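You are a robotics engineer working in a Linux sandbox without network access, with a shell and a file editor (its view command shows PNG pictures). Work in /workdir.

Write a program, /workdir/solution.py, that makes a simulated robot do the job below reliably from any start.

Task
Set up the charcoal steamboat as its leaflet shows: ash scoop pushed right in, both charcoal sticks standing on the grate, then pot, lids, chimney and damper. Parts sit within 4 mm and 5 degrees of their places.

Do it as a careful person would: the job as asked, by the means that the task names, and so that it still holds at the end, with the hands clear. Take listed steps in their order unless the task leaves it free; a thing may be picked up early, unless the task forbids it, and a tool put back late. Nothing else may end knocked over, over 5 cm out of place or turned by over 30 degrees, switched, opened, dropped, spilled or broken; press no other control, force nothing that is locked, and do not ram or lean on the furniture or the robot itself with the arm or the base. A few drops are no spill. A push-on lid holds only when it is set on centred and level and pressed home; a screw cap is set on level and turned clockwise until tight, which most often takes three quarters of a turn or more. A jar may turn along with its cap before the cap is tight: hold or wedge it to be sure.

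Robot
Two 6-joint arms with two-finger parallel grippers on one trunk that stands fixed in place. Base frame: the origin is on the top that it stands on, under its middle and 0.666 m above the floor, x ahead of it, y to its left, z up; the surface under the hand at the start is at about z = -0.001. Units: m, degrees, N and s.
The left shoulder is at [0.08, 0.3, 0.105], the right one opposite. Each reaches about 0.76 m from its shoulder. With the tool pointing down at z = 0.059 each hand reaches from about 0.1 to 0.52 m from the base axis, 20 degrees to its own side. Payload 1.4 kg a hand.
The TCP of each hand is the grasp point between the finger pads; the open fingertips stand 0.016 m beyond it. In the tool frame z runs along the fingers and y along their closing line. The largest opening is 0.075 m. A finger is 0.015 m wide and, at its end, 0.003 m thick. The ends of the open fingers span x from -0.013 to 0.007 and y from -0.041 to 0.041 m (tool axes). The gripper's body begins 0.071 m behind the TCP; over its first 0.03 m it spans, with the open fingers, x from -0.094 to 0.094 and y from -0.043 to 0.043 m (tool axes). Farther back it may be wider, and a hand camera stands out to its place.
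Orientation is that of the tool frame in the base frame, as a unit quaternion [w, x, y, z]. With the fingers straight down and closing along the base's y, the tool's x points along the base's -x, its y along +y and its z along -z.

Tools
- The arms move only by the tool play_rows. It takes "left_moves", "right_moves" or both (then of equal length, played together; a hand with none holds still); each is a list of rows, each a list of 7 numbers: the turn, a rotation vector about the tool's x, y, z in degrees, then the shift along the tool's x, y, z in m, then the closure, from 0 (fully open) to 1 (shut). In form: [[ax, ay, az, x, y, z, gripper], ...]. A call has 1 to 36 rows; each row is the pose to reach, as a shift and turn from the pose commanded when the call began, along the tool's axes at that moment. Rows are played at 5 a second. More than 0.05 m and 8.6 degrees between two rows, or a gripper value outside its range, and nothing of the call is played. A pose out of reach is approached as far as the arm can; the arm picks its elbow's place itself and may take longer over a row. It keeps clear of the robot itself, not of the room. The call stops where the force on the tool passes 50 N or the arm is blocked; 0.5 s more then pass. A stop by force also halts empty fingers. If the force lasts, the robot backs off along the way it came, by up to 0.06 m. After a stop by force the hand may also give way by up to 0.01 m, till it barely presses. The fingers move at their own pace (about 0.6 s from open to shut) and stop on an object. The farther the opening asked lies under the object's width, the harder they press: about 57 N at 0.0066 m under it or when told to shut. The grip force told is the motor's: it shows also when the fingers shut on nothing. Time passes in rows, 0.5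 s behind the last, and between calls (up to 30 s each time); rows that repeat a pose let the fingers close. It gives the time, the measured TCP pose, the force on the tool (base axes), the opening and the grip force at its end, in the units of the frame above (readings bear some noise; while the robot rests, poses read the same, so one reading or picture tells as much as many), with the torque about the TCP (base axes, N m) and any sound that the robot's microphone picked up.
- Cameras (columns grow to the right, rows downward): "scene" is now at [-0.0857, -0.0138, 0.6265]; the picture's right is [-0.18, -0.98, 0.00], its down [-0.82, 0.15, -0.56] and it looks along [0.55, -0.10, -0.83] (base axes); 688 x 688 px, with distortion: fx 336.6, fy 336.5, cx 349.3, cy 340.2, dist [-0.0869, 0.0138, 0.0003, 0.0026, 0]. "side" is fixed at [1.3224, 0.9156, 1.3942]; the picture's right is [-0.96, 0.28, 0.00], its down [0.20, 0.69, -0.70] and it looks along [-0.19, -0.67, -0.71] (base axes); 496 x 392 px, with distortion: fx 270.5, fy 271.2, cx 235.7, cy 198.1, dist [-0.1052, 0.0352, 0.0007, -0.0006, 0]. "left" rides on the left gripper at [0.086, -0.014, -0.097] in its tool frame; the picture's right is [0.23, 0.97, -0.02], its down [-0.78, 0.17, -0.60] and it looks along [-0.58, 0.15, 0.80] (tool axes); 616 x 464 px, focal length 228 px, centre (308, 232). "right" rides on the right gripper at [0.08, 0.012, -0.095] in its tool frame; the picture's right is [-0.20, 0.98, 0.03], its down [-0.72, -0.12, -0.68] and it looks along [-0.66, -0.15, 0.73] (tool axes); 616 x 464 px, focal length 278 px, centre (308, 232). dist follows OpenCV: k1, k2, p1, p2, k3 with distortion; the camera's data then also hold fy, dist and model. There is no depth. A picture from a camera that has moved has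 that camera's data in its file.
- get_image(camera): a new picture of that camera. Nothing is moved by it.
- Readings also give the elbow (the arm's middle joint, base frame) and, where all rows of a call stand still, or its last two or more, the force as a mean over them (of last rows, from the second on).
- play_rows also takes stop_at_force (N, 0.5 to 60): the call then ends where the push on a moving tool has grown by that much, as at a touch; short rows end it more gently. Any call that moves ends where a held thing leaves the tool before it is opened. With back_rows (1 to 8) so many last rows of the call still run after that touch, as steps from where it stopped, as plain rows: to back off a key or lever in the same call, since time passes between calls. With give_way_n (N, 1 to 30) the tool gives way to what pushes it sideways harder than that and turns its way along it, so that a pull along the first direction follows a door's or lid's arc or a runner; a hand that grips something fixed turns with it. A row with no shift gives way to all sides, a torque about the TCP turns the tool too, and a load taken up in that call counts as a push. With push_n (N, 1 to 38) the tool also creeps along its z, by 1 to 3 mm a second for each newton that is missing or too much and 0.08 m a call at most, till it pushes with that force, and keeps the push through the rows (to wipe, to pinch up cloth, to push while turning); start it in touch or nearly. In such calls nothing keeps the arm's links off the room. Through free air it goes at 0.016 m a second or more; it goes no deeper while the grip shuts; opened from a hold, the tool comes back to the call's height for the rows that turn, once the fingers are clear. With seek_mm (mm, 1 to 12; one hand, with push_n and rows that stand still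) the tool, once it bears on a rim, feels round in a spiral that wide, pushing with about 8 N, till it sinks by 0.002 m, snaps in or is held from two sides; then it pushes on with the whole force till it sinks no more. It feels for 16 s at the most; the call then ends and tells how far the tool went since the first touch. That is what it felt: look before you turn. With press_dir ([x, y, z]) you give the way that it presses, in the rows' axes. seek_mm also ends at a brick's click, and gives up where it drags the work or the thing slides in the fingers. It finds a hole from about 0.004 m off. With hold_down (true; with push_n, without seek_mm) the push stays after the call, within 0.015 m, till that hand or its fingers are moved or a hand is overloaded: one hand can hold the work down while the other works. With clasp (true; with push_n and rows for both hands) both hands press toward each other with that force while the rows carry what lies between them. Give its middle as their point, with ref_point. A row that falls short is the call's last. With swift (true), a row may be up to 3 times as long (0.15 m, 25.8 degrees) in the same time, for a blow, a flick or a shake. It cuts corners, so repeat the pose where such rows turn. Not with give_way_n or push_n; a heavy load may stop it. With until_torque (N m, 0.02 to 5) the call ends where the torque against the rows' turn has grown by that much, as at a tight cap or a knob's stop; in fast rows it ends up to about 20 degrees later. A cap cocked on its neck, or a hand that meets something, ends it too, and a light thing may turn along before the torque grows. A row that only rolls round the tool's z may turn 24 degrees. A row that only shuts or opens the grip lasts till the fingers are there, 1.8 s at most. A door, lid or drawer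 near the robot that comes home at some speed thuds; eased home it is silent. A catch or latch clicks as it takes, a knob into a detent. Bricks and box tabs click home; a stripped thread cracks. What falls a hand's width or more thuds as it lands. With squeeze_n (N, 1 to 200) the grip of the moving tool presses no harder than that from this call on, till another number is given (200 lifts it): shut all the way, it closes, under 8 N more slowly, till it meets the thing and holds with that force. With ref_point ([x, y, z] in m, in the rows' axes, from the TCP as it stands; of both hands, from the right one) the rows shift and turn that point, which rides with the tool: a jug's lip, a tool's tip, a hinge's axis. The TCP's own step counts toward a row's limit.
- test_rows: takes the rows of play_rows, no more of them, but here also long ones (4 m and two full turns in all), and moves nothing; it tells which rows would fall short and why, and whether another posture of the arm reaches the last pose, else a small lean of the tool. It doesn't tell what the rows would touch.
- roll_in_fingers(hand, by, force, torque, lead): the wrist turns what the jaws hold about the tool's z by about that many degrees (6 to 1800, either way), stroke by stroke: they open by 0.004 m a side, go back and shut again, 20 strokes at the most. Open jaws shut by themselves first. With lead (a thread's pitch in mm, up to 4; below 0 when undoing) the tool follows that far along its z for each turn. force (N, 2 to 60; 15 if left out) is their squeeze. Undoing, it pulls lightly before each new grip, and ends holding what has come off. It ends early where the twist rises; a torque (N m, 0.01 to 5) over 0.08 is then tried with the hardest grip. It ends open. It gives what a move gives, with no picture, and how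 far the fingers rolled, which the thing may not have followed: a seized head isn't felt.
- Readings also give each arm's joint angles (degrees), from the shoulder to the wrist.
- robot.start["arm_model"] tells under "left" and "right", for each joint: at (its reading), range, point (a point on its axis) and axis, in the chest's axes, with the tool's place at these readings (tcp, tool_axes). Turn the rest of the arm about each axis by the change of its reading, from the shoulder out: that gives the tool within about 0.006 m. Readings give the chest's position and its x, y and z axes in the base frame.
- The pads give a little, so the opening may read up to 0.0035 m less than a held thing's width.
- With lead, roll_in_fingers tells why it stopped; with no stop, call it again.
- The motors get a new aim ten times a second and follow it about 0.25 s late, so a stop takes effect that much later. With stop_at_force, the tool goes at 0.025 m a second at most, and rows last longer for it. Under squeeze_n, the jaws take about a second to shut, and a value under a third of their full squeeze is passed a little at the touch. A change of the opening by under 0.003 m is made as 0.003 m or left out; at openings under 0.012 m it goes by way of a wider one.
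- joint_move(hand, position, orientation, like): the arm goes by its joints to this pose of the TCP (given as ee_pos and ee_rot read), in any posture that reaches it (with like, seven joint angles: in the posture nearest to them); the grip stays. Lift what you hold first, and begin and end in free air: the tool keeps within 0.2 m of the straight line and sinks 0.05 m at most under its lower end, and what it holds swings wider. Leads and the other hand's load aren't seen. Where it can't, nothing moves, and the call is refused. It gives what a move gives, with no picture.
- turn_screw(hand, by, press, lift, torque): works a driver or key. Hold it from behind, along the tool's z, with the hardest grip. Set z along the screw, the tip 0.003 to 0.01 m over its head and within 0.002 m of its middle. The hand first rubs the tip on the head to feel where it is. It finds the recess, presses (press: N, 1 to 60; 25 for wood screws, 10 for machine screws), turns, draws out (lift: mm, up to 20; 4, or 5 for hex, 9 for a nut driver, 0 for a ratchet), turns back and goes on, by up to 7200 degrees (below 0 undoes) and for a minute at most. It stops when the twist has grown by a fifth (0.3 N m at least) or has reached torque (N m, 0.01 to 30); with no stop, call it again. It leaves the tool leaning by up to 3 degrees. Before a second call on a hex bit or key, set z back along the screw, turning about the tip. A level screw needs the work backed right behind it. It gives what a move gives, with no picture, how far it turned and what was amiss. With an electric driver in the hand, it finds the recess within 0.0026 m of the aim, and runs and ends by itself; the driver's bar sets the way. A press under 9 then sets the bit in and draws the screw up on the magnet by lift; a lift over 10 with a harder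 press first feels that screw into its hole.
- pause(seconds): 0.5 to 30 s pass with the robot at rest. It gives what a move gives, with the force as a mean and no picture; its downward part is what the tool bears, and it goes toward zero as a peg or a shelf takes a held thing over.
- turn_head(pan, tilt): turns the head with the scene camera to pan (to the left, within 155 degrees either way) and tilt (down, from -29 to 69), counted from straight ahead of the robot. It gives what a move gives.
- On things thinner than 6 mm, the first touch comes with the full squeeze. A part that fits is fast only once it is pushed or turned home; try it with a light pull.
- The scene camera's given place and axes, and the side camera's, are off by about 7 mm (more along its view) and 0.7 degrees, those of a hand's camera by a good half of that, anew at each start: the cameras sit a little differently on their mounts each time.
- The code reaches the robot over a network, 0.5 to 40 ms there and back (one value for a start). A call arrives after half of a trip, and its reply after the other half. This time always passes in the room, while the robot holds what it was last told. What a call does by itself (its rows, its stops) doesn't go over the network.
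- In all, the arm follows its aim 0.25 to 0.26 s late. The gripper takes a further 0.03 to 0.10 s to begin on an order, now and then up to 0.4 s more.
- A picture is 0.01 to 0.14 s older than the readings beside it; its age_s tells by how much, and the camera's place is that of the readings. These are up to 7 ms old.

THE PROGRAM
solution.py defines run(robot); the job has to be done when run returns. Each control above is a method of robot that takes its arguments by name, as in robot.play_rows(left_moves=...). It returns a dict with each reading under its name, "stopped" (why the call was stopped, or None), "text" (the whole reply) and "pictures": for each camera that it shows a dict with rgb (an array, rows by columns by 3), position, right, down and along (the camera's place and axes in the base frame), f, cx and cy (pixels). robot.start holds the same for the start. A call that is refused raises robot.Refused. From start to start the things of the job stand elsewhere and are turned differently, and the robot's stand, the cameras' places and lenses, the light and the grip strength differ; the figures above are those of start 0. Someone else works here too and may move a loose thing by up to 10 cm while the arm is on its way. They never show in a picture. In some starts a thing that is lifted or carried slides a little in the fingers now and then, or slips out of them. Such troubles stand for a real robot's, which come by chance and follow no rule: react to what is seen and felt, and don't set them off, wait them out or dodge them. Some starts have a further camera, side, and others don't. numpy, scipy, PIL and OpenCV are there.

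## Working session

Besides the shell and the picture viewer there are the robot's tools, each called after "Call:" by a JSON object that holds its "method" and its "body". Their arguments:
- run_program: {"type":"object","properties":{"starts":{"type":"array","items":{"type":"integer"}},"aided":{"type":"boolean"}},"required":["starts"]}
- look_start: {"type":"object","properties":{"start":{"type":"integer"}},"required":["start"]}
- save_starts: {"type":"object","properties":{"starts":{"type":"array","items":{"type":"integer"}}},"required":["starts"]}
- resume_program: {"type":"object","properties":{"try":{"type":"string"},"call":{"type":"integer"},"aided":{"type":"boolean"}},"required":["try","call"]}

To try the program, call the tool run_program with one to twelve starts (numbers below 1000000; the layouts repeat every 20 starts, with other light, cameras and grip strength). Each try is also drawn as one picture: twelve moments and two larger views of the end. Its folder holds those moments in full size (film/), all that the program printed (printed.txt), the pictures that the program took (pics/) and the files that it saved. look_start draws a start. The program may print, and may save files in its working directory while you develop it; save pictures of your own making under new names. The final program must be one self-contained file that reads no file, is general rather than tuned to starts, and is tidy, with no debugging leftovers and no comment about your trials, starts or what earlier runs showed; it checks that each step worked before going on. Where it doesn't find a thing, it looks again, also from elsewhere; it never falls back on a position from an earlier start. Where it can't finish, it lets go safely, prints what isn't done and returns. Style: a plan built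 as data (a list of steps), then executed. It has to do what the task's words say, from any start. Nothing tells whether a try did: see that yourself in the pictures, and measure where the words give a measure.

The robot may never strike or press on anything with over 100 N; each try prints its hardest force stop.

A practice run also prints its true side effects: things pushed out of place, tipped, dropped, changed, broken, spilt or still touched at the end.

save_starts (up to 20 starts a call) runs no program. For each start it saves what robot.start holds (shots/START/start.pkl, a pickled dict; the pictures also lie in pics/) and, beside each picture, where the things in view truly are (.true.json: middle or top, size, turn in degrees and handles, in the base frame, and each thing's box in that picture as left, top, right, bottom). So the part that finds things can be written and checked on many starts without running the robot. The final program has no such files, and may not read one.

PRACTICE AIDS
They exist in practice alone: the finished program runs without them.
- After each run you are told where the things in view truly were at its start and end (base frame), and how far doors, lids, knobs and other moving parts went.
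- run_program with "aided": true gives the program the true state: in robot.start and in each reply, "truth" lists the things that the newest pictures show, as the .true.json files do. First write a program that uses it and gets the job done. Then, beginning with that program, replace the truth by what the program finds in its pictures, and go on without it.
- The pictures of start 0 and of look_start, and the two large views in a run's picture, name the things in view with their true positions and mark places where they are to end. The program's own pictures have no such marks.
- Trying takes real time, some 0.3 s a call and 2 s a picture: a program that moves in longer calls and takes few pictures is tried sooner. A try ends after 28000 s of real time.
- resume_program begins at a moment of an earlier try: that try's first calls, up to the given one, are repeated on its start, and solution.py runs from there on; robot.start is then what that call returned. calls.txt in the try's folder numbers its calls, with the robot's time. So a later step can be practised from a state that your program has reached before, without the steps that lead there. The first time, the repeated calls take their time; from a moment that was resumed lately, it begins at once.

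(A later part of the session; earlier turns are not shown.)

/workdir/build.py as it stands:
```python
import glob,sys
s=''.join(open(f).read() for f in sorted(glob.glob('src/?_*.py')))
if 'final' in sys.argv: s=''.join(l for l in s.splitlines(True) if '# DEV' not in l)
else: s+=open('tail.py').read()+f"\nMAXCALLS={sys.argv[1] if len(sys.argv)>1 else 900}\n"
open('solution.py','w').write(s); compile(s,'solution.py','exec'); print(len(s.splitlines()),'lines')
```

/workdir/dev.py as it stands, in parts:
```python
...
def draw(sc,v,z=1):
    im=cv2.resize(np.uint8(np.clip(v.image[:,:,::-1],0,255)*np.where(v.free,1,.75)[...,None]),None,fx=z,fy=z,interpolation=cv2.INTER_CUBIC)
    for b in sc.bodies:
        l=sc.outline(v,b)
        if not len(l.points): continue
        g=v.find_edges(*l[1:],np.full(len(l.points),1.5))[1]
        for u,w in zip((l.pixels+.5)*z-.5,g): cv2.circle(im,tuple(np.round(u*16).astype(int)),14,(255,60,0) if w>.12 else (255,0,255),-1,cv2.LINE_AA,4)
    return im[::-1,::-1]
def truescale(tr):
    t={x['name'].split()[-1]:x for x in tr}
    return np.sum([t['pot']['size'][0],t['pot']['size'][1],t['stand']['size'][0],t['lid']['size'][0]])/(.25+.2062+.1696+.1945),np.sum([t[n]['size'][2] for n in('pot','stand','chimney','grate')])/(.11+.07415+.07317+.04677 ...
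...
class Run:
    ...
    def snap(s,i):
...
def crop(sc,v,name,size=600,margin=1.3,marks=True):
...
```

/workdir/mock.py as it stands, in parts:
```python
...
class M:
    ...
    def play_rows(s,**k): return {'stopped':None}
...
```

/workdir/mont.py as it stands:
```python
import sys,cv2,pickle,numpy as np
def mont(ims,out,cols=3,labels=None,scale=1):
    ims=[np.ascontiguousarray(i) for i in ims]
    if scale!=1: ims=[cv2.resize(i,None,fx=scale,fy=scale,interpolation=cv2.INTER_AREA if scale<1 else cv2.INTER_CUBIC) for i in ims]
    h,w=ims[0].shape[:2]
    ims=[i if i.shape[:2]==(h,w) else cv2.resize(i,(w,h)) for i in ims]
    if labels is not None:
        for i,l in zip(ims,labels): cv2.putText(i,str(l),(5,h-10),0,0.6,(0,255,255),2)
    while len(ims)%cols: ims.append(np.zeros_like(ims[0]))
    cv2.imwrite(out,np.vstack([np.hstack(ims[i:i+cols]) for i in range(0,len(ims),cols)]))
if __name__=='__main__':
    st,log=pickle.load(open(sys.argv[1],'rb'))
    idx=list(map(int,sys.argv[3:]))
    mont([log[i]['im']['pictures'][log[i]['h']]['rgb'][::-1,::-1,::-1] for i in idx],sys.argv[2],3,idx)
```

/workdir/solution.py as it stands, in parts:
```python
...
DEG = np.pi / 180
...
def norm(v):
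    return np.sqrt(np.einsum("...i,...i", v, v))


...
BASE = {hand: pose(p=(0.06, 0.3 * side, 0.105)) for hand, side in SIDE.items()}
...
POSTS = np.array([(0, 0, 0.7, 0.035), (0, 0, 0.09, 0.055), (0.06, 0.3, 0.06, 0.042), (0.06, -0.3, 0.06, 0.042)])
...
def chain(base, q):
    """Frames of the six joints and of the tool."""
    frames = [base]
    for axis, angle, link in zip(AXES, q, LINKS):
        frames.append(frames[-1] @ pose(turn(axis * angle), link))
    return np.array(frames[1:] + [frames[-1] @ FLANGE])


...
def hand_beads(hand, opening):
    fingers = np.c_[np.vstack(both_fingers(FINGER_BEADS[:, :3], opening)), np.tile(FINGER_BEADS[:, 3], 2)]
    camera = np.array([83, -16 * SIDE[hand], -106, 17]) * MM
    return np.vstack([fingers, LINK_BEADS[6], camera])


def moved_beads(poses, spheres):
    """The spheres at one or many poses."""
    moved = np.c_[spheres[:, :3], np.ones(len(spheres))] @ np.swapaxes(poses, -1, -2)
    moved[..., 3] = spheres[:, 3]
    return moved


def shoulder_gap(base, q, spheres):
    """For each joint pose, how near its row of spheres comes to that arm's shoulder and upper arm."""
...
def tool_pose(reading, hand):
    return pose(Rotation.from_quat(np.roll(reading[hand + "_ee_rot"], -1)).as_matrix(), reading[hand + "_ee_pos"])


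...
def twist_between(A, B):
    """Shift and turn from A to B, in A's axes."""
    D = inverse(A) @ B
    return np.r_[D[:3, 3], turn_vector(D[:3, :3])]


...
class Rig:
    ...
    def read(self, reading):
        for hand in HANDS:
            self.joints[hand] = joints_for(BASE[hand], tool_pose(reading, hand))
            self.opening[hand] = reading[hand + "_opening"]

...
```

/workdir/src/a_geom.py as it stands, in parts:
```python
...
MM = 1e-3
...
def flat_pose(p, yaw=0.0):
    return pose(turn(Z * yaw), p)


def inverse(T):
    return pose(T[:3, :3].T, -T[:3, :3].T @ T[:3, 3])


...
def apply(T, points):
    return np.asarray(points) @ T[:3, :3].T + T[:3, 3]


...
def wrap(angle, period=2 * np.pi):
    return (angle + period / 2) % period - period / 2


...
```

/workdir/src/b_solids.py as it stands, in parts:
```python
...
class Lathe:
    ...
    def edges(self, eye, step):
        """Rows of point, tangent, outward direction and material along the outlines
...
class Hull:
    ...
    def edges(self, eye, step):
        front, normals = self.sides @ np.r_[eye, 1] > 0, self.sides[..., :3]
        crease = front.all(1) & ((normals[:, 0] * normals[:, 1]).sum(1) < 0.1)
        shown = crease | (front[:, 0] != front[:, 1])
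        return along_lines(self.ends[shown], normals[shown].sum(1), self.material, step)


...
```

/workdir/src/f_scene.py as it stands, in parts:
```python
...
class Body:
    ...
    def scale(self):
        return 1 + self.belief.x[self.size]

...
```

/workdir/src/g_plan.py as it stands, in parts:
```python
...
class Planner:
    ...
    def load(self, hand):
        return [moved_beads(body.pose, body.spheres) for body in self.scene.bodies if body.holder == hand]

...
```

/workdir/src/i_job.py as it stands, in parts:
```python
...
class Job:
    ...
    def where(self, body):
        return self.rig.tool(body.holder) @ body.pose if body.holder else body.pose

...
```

Call:
{"method": "run_program", "body": {"starts": [22], "aided": true}}

```text
start 22: the program crashed; ended at 0 s after 0 calls; force stops 0; side effects: none; picture: runs/011_start22/film.png
truly, at the start (base frame, m): ash scoop middle [0.239, -0.136, 0.023], turned -132.0 degrees; fire grate middle [0.27, 0.118, 0.032], turned -5.0 degrees; charcoal stick middle [0.25, 0.219, 0.03], turned 161.0 degrees; charcoal stick middle [0.278, 0.278, 0.03], turned 99.0 degrees; steamboat pot middle [0.414, 0.183, 0.062], turned 57.0 degrees; half lid middle [0.382, -0.252, 0.022], turned 97.0 degrees; half lid middle [0.268, -0.3, 0.022], turned 79.0 degrees; chimney middle [0.424, -0.109, 0.044], turned 127.0 degrees; damper middle [0.442, -0.016, 0.026], turned 76.0 degrees; oyster sauce bottle middle [0.561, 0.386, 0.124], turned -150.0 degrees; staff t-shirt middle [0.344, 0.465, 0.038], its own corners (two of the hem, then the upper outer ends) [[0.256, 0.467, 0.002], [0.355, 0.481, 0.0], [0.256, 0.355, 0.01], [0.286, 0.527, -0.001]], the middle of its top edge [0.442, 0.423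, 0.003], 12% lying open; steamboat board middle [0.333, -0.03, 0.004], turned -97.0 degrees; steamboat leaflet middle [0.584, -0.059, 0.125], turned -97.0 degrees; steamboat stand middle [0.284, -0.024, 0.045], turned -97.0 degrees
truly, at the end (base frame, m): ash scoop middle [0.239, -0.136, 0.023], turned -132.0 degrees; fire grate middle [0.27, 0.118, 0.032], turned -5.0 degrees; charcoal stick middle [0.25, 0.219, 0.03], turned 161.0 degrees; charcoal stick middle [0.278, 0.278, 0.03], turned 99.0 degrees; steamboat pot middle [0.414, 0.183, 0.062], turned 57.0 degrees; half lid middle [0.382, -0.252, 0.022], turned 97.0 degrees; half lid middle [0.268, -0.3, 0.022], turned 79.0 degrees; chimney middle [0.424, -0.109, 0.044], turned 127.0 degrees; damper middle [0.442, -0.016, 0.026], turned 76.0 degrees; oyster sauce bottle middle [0.561, 0.386, 0.124], turned -150.0 degrees; staff t-shirt middle [0.344, 0.465, 0.038], its own corners (two of the hem, then the upper outer ends) [[0.256, 0.467, 0.002], [0.355, 0.481, 0.0], [0.256, 0.355, 0.01], [0.286, 0.527, -0.001]], the middle of its top edge [0.442, 0.423, 0.003], 12% lying open; steamboat board middle [0.333, -0.03, 0.004], turned -97.0 degrees; steamboat leaflet middle [0.584, -0.059, 0.125], turned -97.0 degrees; steamboat stand middle [0.284, -0.024, 0.045], turned -97.0 degrees
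Traceback (most recent call last):
  File "solution.py", line 1454
    def fetch(self, move):
IndentationError: expected an indented block after 'if' statement on line 1450
```

```bash
cd /workdir && python build.py && cat >> solution.py <<'EOF'


def run(robot):
    import pickle, time
    rng = np.random.default_rng(1); out = []; t0 = time.time()
    robot.play_rows(right_moves=[[0,0,0,0,-0.02*k,-0.02*k,0] for k in range(1,7)])
    start = tool_pose(robot.start, "left")
    while len(out) < 1200 and time.time() - t0 < 480:
        q = rng.uniform([-110, -70, -50, -150, -50, -110], [60, 70, 80, -4, 50, 110]) * DEG
        F = chain(BASE["left"], q); sp = moved_beads(F[6], hand_beads("left", .075))
        if (sp[:, 2] - sp[:, 3]).min() < 0.003 or F[6][2, 3] > 0.35 or F[6][2, 2] > -0.2 or F[6][0, 3] < 0.1: continue
        posts = (np.maximum(norm(sp[:, None, :2] - POSTS[:, :2]) - POSTS[:, 3], sp[:, 2:3] - POSTS[:, 2]).min(1) - sp[:, 3]).min()
        gap = min(posts, shoulder_gap(BASE["left"], q[None], sp[None])[0])
        if gap < -0.012 or (gap > 0.04 and q[2] < 55 * DEG and rng.random() < 0.95): continue
        t = twist_between(start, F[6])
        try:
            r = robot.test_rows(left_moves=[np.r_[t[3:] / DEG, t[:3], 0].tolist()])
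        except robot.Refused as e:
            r = {"text": "refused " + str(e)}
        out.append((q, r["text"]))
    pickle.dump(out, open("probe.pkl", "wb")); print(len(out), time.time() - t0, [k[:40] for k in list(r)[:5]])
EOF
python -c "compile(open('/workdir/solution.py').read(),'s','exec')" && echo ok
```

```text
1659 lines
ok
```

Call:
{"method": "run_program", "body": {"starts": [22], "aided": true}}

```text
start 22: the program ran to its end; ended at 25 s after 1201 calls; force stops 0; side effects: none; picture: runs/012_start22/film.png
truly, at the start (base frame, m): ash scoop middle [0.239, -0.136, 0.023], turned -132.0 degrees; fire grate middle [0.27, 0.118, 0.032], turned -5.0 degrees; charcoal stick middle [0.25, 0.219, 0.03], turned 161.0 degrees; charcoal stick middle [0.278, 0.278, 0.03], turned 99.0 degrees; steamboat pot middle [0.414, 0.183, 0.062], turned 57.0 degrees; half lid middle [0.382, -0.252, 0.022], turned 97.0 degrees; half lid middle [0.268, -0.3, 0.022], turned 79.0 degrees; chimney middle [0.424, -0.109, 0.044], turned 127.0 degrees; damper middle [0.442, -0.016, 0.026], turned 76.0 degrees; oyster sauce bottle middle [0.561, 0.386, 0.124], turned -150.0 degrees; staff t-shirt middle [0.344, 0.465, 0.038], its own corners (two of the hem, then the upper outer ends) [[0.256, 0.467, 0.002], [0.355, 0.481, 0.0], [0.256, 0.355, 0.01], [0.286, 0.527, -0.001]], the middle of its top edge [0.442, 0.423, 0.003], 12% lying open; steamboat board middle [0.333, -0.03, 0.004], turned -97.0 degrees; steamboat leaflet middle [0.584, -0.059, 0.125], turned -97.0 degrees; steamboat stand middle [0.284, -0.024, 0.045], turned -97.0 degrees
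truly, at the end (base frame, m): ash scoop middle [0.239, -0.136, 0.023], turned -132.0 degrees; fire grate middle [0.27, 0.118, 0.032], turned -5.0 degrees; charcoal stick middle [0.25, 0.219, 0.03], turned 161.0 degrees; charcoal stick middle [0.278, 0.278, 0.03], turned 99.0 degrees; steamboat pot middle [0.414, 0.183, 0.062], turned 57.0 degrees; half lid middle [0.382, -0.252, 0.022], turned 97.0 degrees; half lid middle [0.268, -0.3, 0.022], turned 79.0 degrees; chimney middle [0.424, -0.109, 0.044], turned 127.0 degrees; damper middle [0.442, -0.016, 0.026], turned 76.0 degrees; oyster sauce bottle middle [0.561, 0.386, 0.124], turned -150.0 degrees; staff t-shirt middle [0.344, 0.465, 0.038], its own corners (two of the hem, then the upper outer ends) [[0.256, 0.467, 0.002], [0.355, 0.481, 0.0], [0.256, 0.355, 0.01], [0.286, 0.527, -0.001]], the middle of its top edge [0.442, 0.423, 0.003], 12% lying open; steamboat leaflet middle [0.584, -0.059, 0.125], turned -97.0 degrees; steamboat board middle [0.333, -0.03, 0.004], turned -97.0 degrees; steamboat stand middle [0.284, -0.024, 0.045], turned -97.0 degrees
1200 115.64159870147705 ['stopped', 'text', 'every row is in reach', 'truth', 'pictures']
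```

```bash
cd /workdir && cat > t12.py <<'EOF'
from dev import *
import re
D=pickle.load(open('runs/012_start22/probe.pkl','rb'))
c=collections.Counter(re.sub(r'[-\d.]+','#',t)[:330] for q,t in D)
for k,v in c.most_common(7): print(v,k)
Q=np.array([q for q,t in D]); bad=np.array(['no clear posture' in t for q,t in D]); ok=np.array(['every row' in t for q,t in D])
G=[]
for q in Q:
    F = chain(BASE["left"], q); sp = moved_beads(F[6], hand_beads("left", .075))
    posts = (np.maximum(norm(sp[:, None, :2] - POSTS[:, :2]) - POSTS[:, 3], sp[:, 2:3] - POSTS[:, 2]) - sp[:, 3:]).min(0)
    G.append([posts[:2].min(),posts[2:].min(),shoulder_gap(BASE["left"], q[None], sp[None])[0]])
G=np.array(G)/MM
import matplotlib; matplotlib.use('Agg'); import matplotlib.pyplot as P
f,a=P.subplots(2,2,figsize=(13,9)); col=np.where(ok,'g',np.where(bad,'r','b'))
m=G.min(1)>20; a[0,0].scatter(Q[m,3]/DEG,Q[m,2]/DEG,c=col[m],s=9); a[0,0].set_ylim(40,82)
m=Q[:,2]<60*DEG; a[0,1].scatter(G[m,1],G[m,2],c=col[m],s=9); a[0,1].set_xlim(-15,80); a[0,1].set_ylim(-15,80)
a[1,0].scatter(G[m,0],G[m,1:].min(1),c=col[m],s=9); a[1,0].set_xlim(-15,100)
a[1,1].scatter(Q[:,2]/DEG,G.min(1),c=col,s=9); a[1,1].set_ylim(-15,100)
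P.tight_layout(); P.savefig('v/a.png',dpi=80)
EOF
python t12.py 2>&1 | tail -12
```

```text
1014 every row is in reach
118 left hand would fall short: row # (row #: the arm would meet the robot's body; short by # m and # degrees; no clear posture reaches the last pose from here; it does with the tool turned by [#, #, #] degrees about the base axes)
23 left hand would fall short: row # (row #: joint # at its end (# is at the shoulder); short by # m and # degrees; another posture of the arm reaches the last pose)
23 left hand would fall short: row # (row #: the arm would meet the robot's body; short by # m and # degrees; no clear posture reaches the last pose from here)
7 left hand would fall short: row # (row #: the arm would meet the other arm; short by # m and # degrees; no clear posture reaches the last pose from here; it does with the tool turned by [#, #, #] degrees about the base axes)
5 left hand would fall short: row # (row #: the arm would meet the robot's body; short by # m and # degrees; another posture of the arm reaches the last pose)
4 left hand would fall short: row # (row #: the arm would meet the other arm; short by # m and # degrees; no clear posture reaches the last pose from here)
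Traceback (most recent call last):
  File "/workdir/t12.py", line 13, in <module>
    import matplotlib; matplotlib.use('Agg'); import matplotlib.pyplot as P
    ^^^^^^^^^^^^^^^^^
ModuleNotFoundError: No module named 'matplotlib'
```

```bash
cd /workdir && python - <<'EOF'
s=open('t12.py').read(); s=s[:s.index('import matplotlib')].replace('for k,v in c.most_common(7): print(v,k)\n','')
s+='''
bad&=np.array(["robot's body" in t for q,t in D])
def tab(name,x,m,edges):
    print(name,' '.join(f'[{a}]{(bad&m&(x>=a)&(x<b)).sum()}/{((ok|bad)&m&(x>=a)&(x<b)).sum()}' for a,b in zip(edges,edges[1:])))
tab('elbow',Q[:,2]/DEG,G.min(1)>20,[0,50,55,60,62,64,66,68,70,72,74,76,78,80])
for lo in range(-150,0,25): tab(f' pitch {lo}',Q[:,2]/DEG,(G.min(1)>20)&(Q[:,3]/DEG>lo)&(Q[:,3]/DEG<lo+25),[55,60,63,66,69,72,75,80])
E=[-12,-8,-4,0,4,8,12,16,20,25,30,40]
for k,n in enumerate(['mast','base','shoulder']): tab(n,G[:,k],(Q[:,2]<58*DEG)&(np.delete(G,k,1).min(1)>(20 if k!=1 else 10)),E)
m=bad&(G.min(1)>15); print(np.c_[Q[m]/DEG,G[m]].round()[:25])
'''
open('t12.py','w').write(s)
EOF
python t12.py
```

```text
elbow [0]2/207 [50]0/38 [55]2/143 [60]0/39 [62]0/43 [64]0/43 [66]0/40 [68]0/29 [70]0/44 [72]0/45 [74]4/36 [76]2/32 [78]1/22
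 pitch -150 [55]0/10 [60]0/3 [63]0/7 [66]0/9 [69]0/7 [72]0/5 [75]0/13
 pitch -125 [55]0/17 [60]0/7 [63]0/12 [66]0/14 [69]0/8 [72]0/16 [75]0/22
 pitch -100 [55]0/37 [60]0/23 [63]0/25 [66]0/12 [69]0/24 [72]1/26 [75]1/27
 pitch -75 [55]0/44 [60]0/13 [63]0/16 [66]0/15 [69]0/15 [72]2/13 [75]3/12
 pitch -50 [55]2/35 [60]0/14 [63]0/5 [66]0/4 [69]0/5 [72]0/1 [75]0/0
 pitch -25 [55]0/0 [60]0/0 [63]0/0 [66]0/0 [69]0/0 [72]0/0 [75]0/0
mast [-12]0/8 [-8]1/7 [-4]1/10 [0]0/15 [4]0/11 [8]0/12 [12]0/10 [16]0/9 [20]0/8 [25]2/17 [30]1/36
base [-12]0/0 [-8]0/0 [-4]0/0 [0]0/0 [4]0/0 [8]0/0 [12]0/0 [16]0/0 [20]1/2 [25]1/3 [30]1/15
shoulder [-12]17/18 [-8]14/14 [-4]15/18 [0]4/18 [4]3/10 [8]0/11 [12]0/13 [16]1/12 [20]0/25 [25]0/19 [30]1/52
[[ -67.  -59.   75.  -71.   27.    6.  114.   32.   28.]
 [ -76.  -50.   74.  -72.   34.    7.   91.   26.   28.]
 [ -86.  -57.   75.  -81.   34.   -7.   51.   50.   38.]
 [ -67.  -69.   74.  -54.   42.   47.  120.   44.   31.]
 [ -94.   13.   48.   -8.   48.  -43.   27.   46.   30.]
 [ -66.  -26.   56.  -35.   15.   81.   44.   51.   43.]
 [ -84.  -43.   64.  -53.   34.   26.   72.   27.   19.]
 [ -65.  -66.   77.  -74.    3.   17.   73.   49.   36.]
 [ -81.   29.   -1.  -66.   -5.   22.   32.   23.  244.]
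 [-108.  -11.   59.  -27.   49.  -48.   57.   46.   28.]
 [ -85.   11.   36.  -11.   14.  -35.   30.   51.   45.]
 [  54.  -36.   55.  -28.   28.   72.  326.   37.   18.]
 [ -89.  -63.   76.  -57.   18.  -45.   64.   41.   20.]
 [ -19.  -41.   79.  -90.  -31.   16.  160.   52.   45.]
 [ -92.   47.  -32.  -16.   40.   88.   76.   28.  197.]]
```

```bash
cd /workdir && python - <<'EOF'
s=open('t12.py').read(); s=s[:s.index("tab('elbow'")]
s+='''
S=np.array([moved_beads(chain(BASE["left"], q)[6], hand_beads("left", .075)) for q in Q]); S[...,:2]-=BASE['left'][:2,3]
m=bad&(G.min(1)>9); print(np.c_[S[m,-1,:3]/MM,S[m,0,:3]/MM,G[m]].round()[:25])
near=ok&(norm(S[:,-1,:3]-[.035,-.09,.072])<.03); print('ok near\\n',np.c_[S[near,-1,:3]/MM,Q[near]/DEG].round())
'''
exec(s)
EOF
```

```text
[[  36.  -83.   48.  179. -136.   63.  114.   32.   28.]
 [  28.  -80.   41.  168. -143.   50.   91.   26.   28.]
 [ 141.  -20.  137.  134. -130.   30.   93.   23.    9.]
 [  36.  -78.   62.  163.   -4.   15.  170.   23.    9.]
 [  39. -102.   60.  151. -199.  100.   51.   50.   38.]
 [  10. -121.   57.  160.  -89.   49.  120.   44.   31.]
 [  85. -149.  226.  167. -140.   97.   27.   46.   30.]
 [  61.  -39.   62.  208.  -82.   56.  166.   13.   14.]
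 [ -17.   74.   65.   37.  217.   66.  297.   17.   11.]
 [ -34. -187.  104.   55. -109.    7.   44.   51.   43.]
 [ -16.  -85.   70.  126. -138.   49.   72.   27.   19.]
 [  -2. -113.   59.  128. -194.   58.   73.   49.   36.]
 [  -9. -390.  104.   78. -498.   37.   32.   23.  244.]
 [  75.  -95.  210.  132. -170.   89.   57.   46.   28.]
 [ 112.    5.  100.  115. -125.   18.  108.   19.   11.]
 [ 147.  -94.  106.   57. -204.   48.   61.   34.   14.]
 [ 102.  -84.  192.  121. -156.   58.   61.   30.   12.]
 [  84. -115.  196.  113. -122.   46.   30.   51.   45.]
 [ 138.   50.  106.   16.  116.   40.  326.   37.   18.]
 [  93.  -36.   79.  118. -186.   57.   64.   41.   20.]
 [  53.  -98.   46.  193. -146.    7.  160.   52.   45.]
 [  88.  -43.  184.  166.  -94.   62.   84.   22.    9.]
 [ -80. -478.   80.   60. -431.   38.   76.   28.  197.]]
ok near
 [[ 48. -92.  94. -21. -63.  73. -79. -44.   9.]
 [ 28. -99.  84. -35. -37.  68. -71. -29.  11.]
 [ 49. -93.  89. -72. -18.  53. -55.  45.   9.]]
```

```bash
cd /workdir && cat > ev.py <<'EOF'
from dev import *
np.set_printoptions(precision=1)
def lasttruth(R):
    last={}
    for n,k,r in R.log:
        g=collections.defaultdict(list)
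        for t in r.get('truth') or []: g[t['name'].split()[-1]].append(t)
        for name,ts in g.items():
            if len(ts)>=len(last.get(name,[])): last[name]=ts
    return last
if __name__=='__main__':
  for a in sys.argv[1:]:
    R=Run(a); L=lasttruth(R); st=L['stand'][0]; sx,sz=truescale([v[0] for v in L.values()]); S=np.array([sx,sx,sz])
    F=flat_pose(np.array(st['centre'])-Z*st['size'][2]/2,st['yaw']*DEG); sc=R.snaps[-1][2]
    print(a,f'scale {sx:.3f} {sz:.3f} est',sc.parts['pot'].scale[1:].round(3).tolist(),end=' ')
    for n,per in(('scoop',360),('grate',180),('stick',60),('pot',180),('lid',90),('chimney',0),('damper',0)):
        for t in L[n]:
            p=apply(inverse(F),t['centre'])/S/MM; p[2]-=t['size'][2]/2/sz/MM
            print(f"{n[:4]}({p[0]:.1f},{p[1]:.1f},{p[2]:.1f}|{wrap(t['yaw']-st['yaw'],per) if per else 0:.0f},{t['tilt']:.0f})",end=' ')
    print()
EOF
python ev.py 20 21; python - <<'EOF'
from dev import *
R=Run(21); print([t for t in R.log[-1][2]['truth']][:2])
EOF
grep -n "MOVE\|sits" runs/010_start21/notes.txt | cut -c1-150; grep "look" runs/010_start21/notes.txt | tail -42 | cut -c1-150
```

```text
20 scale 0.947 0.862 est [0.943, 0.863] scoo(0.7,-40.1,11.6|-1,0) grat(0.0,-1.1,45.3|-1,0) stic(-21.1,-1.4,50.5|-1,0) stic(21.1,-1.7,50.5|-2,0) pot(0.0,-2.1,66.7|0,0) lid(-49.6,1.2,128.3|-2,0) lid(47.6,-3.4,128.3|-1,0) chim(-1.0,-2.1,157.3|0,0) damp(-2.1,-2.1,222.8|0,0) 
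21 scale 1.017 1.010 est [1.013, 1.007] scoo(0.2,-39.5,11.4|0,0) grat(-0.0,0.0,45.6|0,0) stic(19.6,-1.4,51.5|-1,0) stic(-20.7,-0.5,51.5|-1,0) pot(0.1,1.0,67.4|-1,0) lid(47.3,-0.3,127.8|-2,0) lid(-50.2,1.5,127.8|-1,0) chim(0.1,1.0,157.0|0,0) damp(1.1,1.9,222.9|0,0) 
[{'name': 'ash scoop', 'centre': [0.268, 0.007, 0.032], 'size': [0.039, 0.123, 0.028], 'yaw': -86.0, 'tilt': 0, 'foot_top_z': [0.019, 0.046]}, {'name': 'fire grate', 'centre': [0.308, 0.01, 0.076], 'size': [0.087, 0.087, 0.047], 'yaw': 94.0, 'tilt': 0, 'foot_top_z': [0.052, 0.099]}]
2:[24 57s] MOVE scoop right cost 2.0 to [273.2   6.3  12. ] tilt 0.0 width 20.6
27:[55 135s] sits? scoop [-1.1 -0.7  0.5] 0.7
30:[59 141s] sits? scoop [-1.4 -0.8  0. ] 0.5
31:[59 142s] MOVE grate left cost 0.0 to [313.1   9.   45.6] tilt 10.0 width 11.6
47:[81 183s] sits? grate [-0.6 -0.2  0.1] 0.2
50:[85 190s] sits? grate [-0.7  0.2 -0.2] 0.2
51:[85 193s] MOVE second stick left cost 1.5 to [311.   30.6  51. ] tilt 29.8 width 29.0
71:[111 247s] sits? second stick [-0.9 -0.6  0.9] 0.5
74:[115 255s] sits? second stick [-0.7 -0.6  0.7] 0.2
75:[115 256s] MOVE first stick left cost 1.5 to [313.5 -12.   51.3] tilt 20.2 width 29.0
98:[143 310s] sits? first stick [-0.8  0.9  0.4] 0.5
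101:[147 318s] sits? first stick [-0.8  1.   0.6] 0.2
102:[147 318s] MOVE pot left cost 0.2 to [312.6   9.1  67.2] tilt 30.0 width 46.4
123:[173 369s] sits? pot [ 0.8 -0.3 -0.6] 0.2
127:[178 383s] sits? pot [ 0.8  0.1 -0.3] 0.3
128:[178 384s] MOVE second lid right cost 0.5 to [313.6  10.  129.5] tilt 30.1 width 21.1
144:[200 439s] sits? second lid [-0.5  1.5  2.2] 1.0
147:[204 446s] sits? second lid [-2.2  2.1  2.5] 1.2
148:[204 446s] MOVE first lid right cost 2.0 to [313.7   7.6 129.2] tilt 20.0 width 21.1
173:[234 514s] sits? first lid [0.3 2.  1.3] 1.8
176:[238 523s] sits? first lid [-0.4  2.7  1.1] 2.8
177:[238 524s] MOVE chimney right cost 0.4 to [313.4   8.6 159.4] tilt 40.0 width 44.0
199:[265 583s] sits? chimney [ 0.1  0.4 -0.4] 0.1
203:[270 600s] sits? chimney [ 0.   0.7 -0.5] 0.0
204:[270 601s] MOVE damper left cost 4.0 to [313.    9.5 223.2] tilt 50.0 width 21.1
220:[292 665s] sits? damper [ 0.7 -1.   2.1] 1.4
223:[296 677s] sits? damper [ 0.6 -0.5  1.4] 0.4
[164 352s]   look 88 l r boar:-/8 stan:-/9 pot*:6/8 sid:-/9 scoo:-/7 chim:-/8 damp:-/5
[167 358s]   look 90 l r boar:-/8 stan:-/8 pot*:7/7 sid:-/9 scoo:-/6 chim:-/8
[170 363s]   look 92 l r boar:-/8 stan:-/8 pot*:7/8 sid:-/9 scoo:-/7 chim:-/8
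[173 369s]   look 94 l r boar:-/8 stan:-/9 pot*:7/8 sid:-/9 scoo:-/6 chim:-/8
[178 383s]   look 96 l r boar:7/8 stan:-/8 pot:8/8 fid:9/- sid:8/9 scoo:-/6 chim:7/8
[182 394s]   look 98 r boar:8 stan:8 fid:9 sid:7 chim:8 damp:5
[186 401s]   look 100 r boar:7 fid:9 sid:7 damp:6
[188 403s]   look 102 r boar:7 fid:9 sid:7 damp:6
[191 411s]   look 104 r boar:7 stan:8 fid:8 sid*:7 chim:7 damp:5
[194 426s]   look 106 l r boar:8/- stan:8/- pot:8/5 fid:8/- sid*:6/9 scoo:5/- chim:6/-
[197 431s]   look 108 l r boar:8/- stan:8/- pot:8/4 fid:8/- sid*:-/9 scoo:5/- chim:6/-
[200 439s]   look 110 l r boar:8/- stan:8/- pot:8/6 fid:8/- sid*:-/9 scoo:6/- chim:6/-
[204 446s]   look 112 l r boar:8/9 stan:8/- pot:8/8 fid:8/- sid:8/9 scoo:5/- chim:6/-
[207 458s]   look 114 r boar:8 fid:5 chim:9 damp:7
[211 464s]   look 116 r boar:6 fid:7 chim:9 damp:6
[213 466s]   look 118 r boar:7 fid:8 chim:9 damp:7
[216 475s]   look 120 r boar:9 fid*:8 chim:9 damp:7
[219 486s]   look 122 l r boar:8/9 stan:9/- pot:7/6 fid*:7/7 sid:9/6 scoo:7/- chim:-/9
[222 491s]   look 124 l r boar:8/8 stan:8/- pot:7/6 fid*:7/7 sid:8/6 scoo:7/- chim:7/9
[225 496s]   look 126 l r boar:8/8 stan:8/- pot:8/6 fid*:8/7 sid:8/5 scoo:7/- chim:7/9
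[228 500s]   look 128 l r boar:8/8 stan:9/- pot:8/6 fid*:7/7 sid:8/6 scoo:7/- chim:-/9
[231 505s]   look 130 l r boar:8/8 stan:8/- pot:8/6 fid*:8/8 sid:8/4 scoo:7/- chim:8/9
[234 514s]   look 132 l r boar:8/8 stan:8/- pot:8/6 fid*:8/6 sid:8/4 scoo:7/- chim:8/9
[238 523s]   look 134 l r boar:8/9 stan:8/- pot:8/7 fid:8/8 sid:9/6 scoo:7/- chim:7/9
[241 532s]   look 136 r boar:9 chim:9
[245 538s]   look 138 r boar:9 chim:9
[247 539s]   look 140 r boar:9 chim:10
[250 549s]   look 142 r boar:9 chim*:10
[253 560s]   look 144 l r boar:8/8 stan:8/- pot:8/7 fid:6/6 sid:9/7 chim*:9/8
[256 566s]   look 146 l r boar:8/9 stan:8/- pot:8/7 fid:6/6 sid:8/7 chim*:9/7
[259 571s]   look 148 l r boar:8/9 stan:8/- pot:8/7 fid:6/6 sid:9/7 chim*:9/7
[262 575s]   look 150 l r boar:8/9 stan:8/- pot:8/7 fid:6/6 sid:8/7 chim*:9/7
[265 583s]   look 152 l r boar:8/9 stan:8/- pot:7/8 fid:6/6 sid:9/6 chim*:9/8
[270 600s]   look 154 l r boar:8/9 stan:8/- pot:7/8 fid:6/7 sid:8/7 chim:9/7
[274 618s]   look 156 l boar:10 stan:9 pot:7 damp:7
[278 627s]   look 158 l boar:9 stan:7 pot:6 damp:6
[280 630s]   look 160 l boar:9 stan:7 pot:6 damp:6
[283 637s]   look 162 l boar:9 stan:9 pot:5 damp*:6
[286 650s]   look 164 l r boar:8/8 stan:-/8 pot:6/7 fid:6/3 sid:-/5 scoo:-/6 chim:9/6 damp*:7/7
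[289 655s]   look 166 l r boar:7/8 stan:-/8 pot:6/7 fid:6/3 sid:8/6 scoo:-/6 chim:8/6 damp*:6/6
[292 665s]   look 168 l r boar:6/8 stan:-/8 pot:7/7 fid:6/3 sid:8/7 scoo:-/6 chim:8/6 damp*:8/8
[296 677s]   look 170 l r boar:8/8 stan:-/7 pot:6/7 fid:6/3 sid:-/6 scoo:-/6 chim:7/6 damp:9/8
```

```bash
cd /workdir && cat > sv.py <<'EOF'
from dev import *
# sv.py START then items part:snap:hand (negative snap = no overlay)
R=Run(sys.argv[1]); ims=[]; L=[]
for a in sys.argv[2:]:
    name,i,hs=(a+':lr').split(':')[:3]; i=int(i); sc,views=R.snap(abs(i))
    name={'fl':'first lid','sl':'second lid','fs':'first stick','ss':'second stick'}.get(name,name)
    for v in [v for v in views if v.hand[0] in hs][-4:]: ims.append(draw(sc,v) if name=='all' else crop(sc,v,name,marks=i>=0,margin=1.12 if name in('pot','stand') else 1.4)); L.append(f'{i} {v.hand}')
mont(ims,'v/a.png',2 if len(ims) in(2,4) else min(3,len(ims)),L,1 if len(ims)<5 else .8)
EOF
python sv.py 21 pot:96:r pot:88:r pot:112:l damper:170:r
```

```text
(no output)
```

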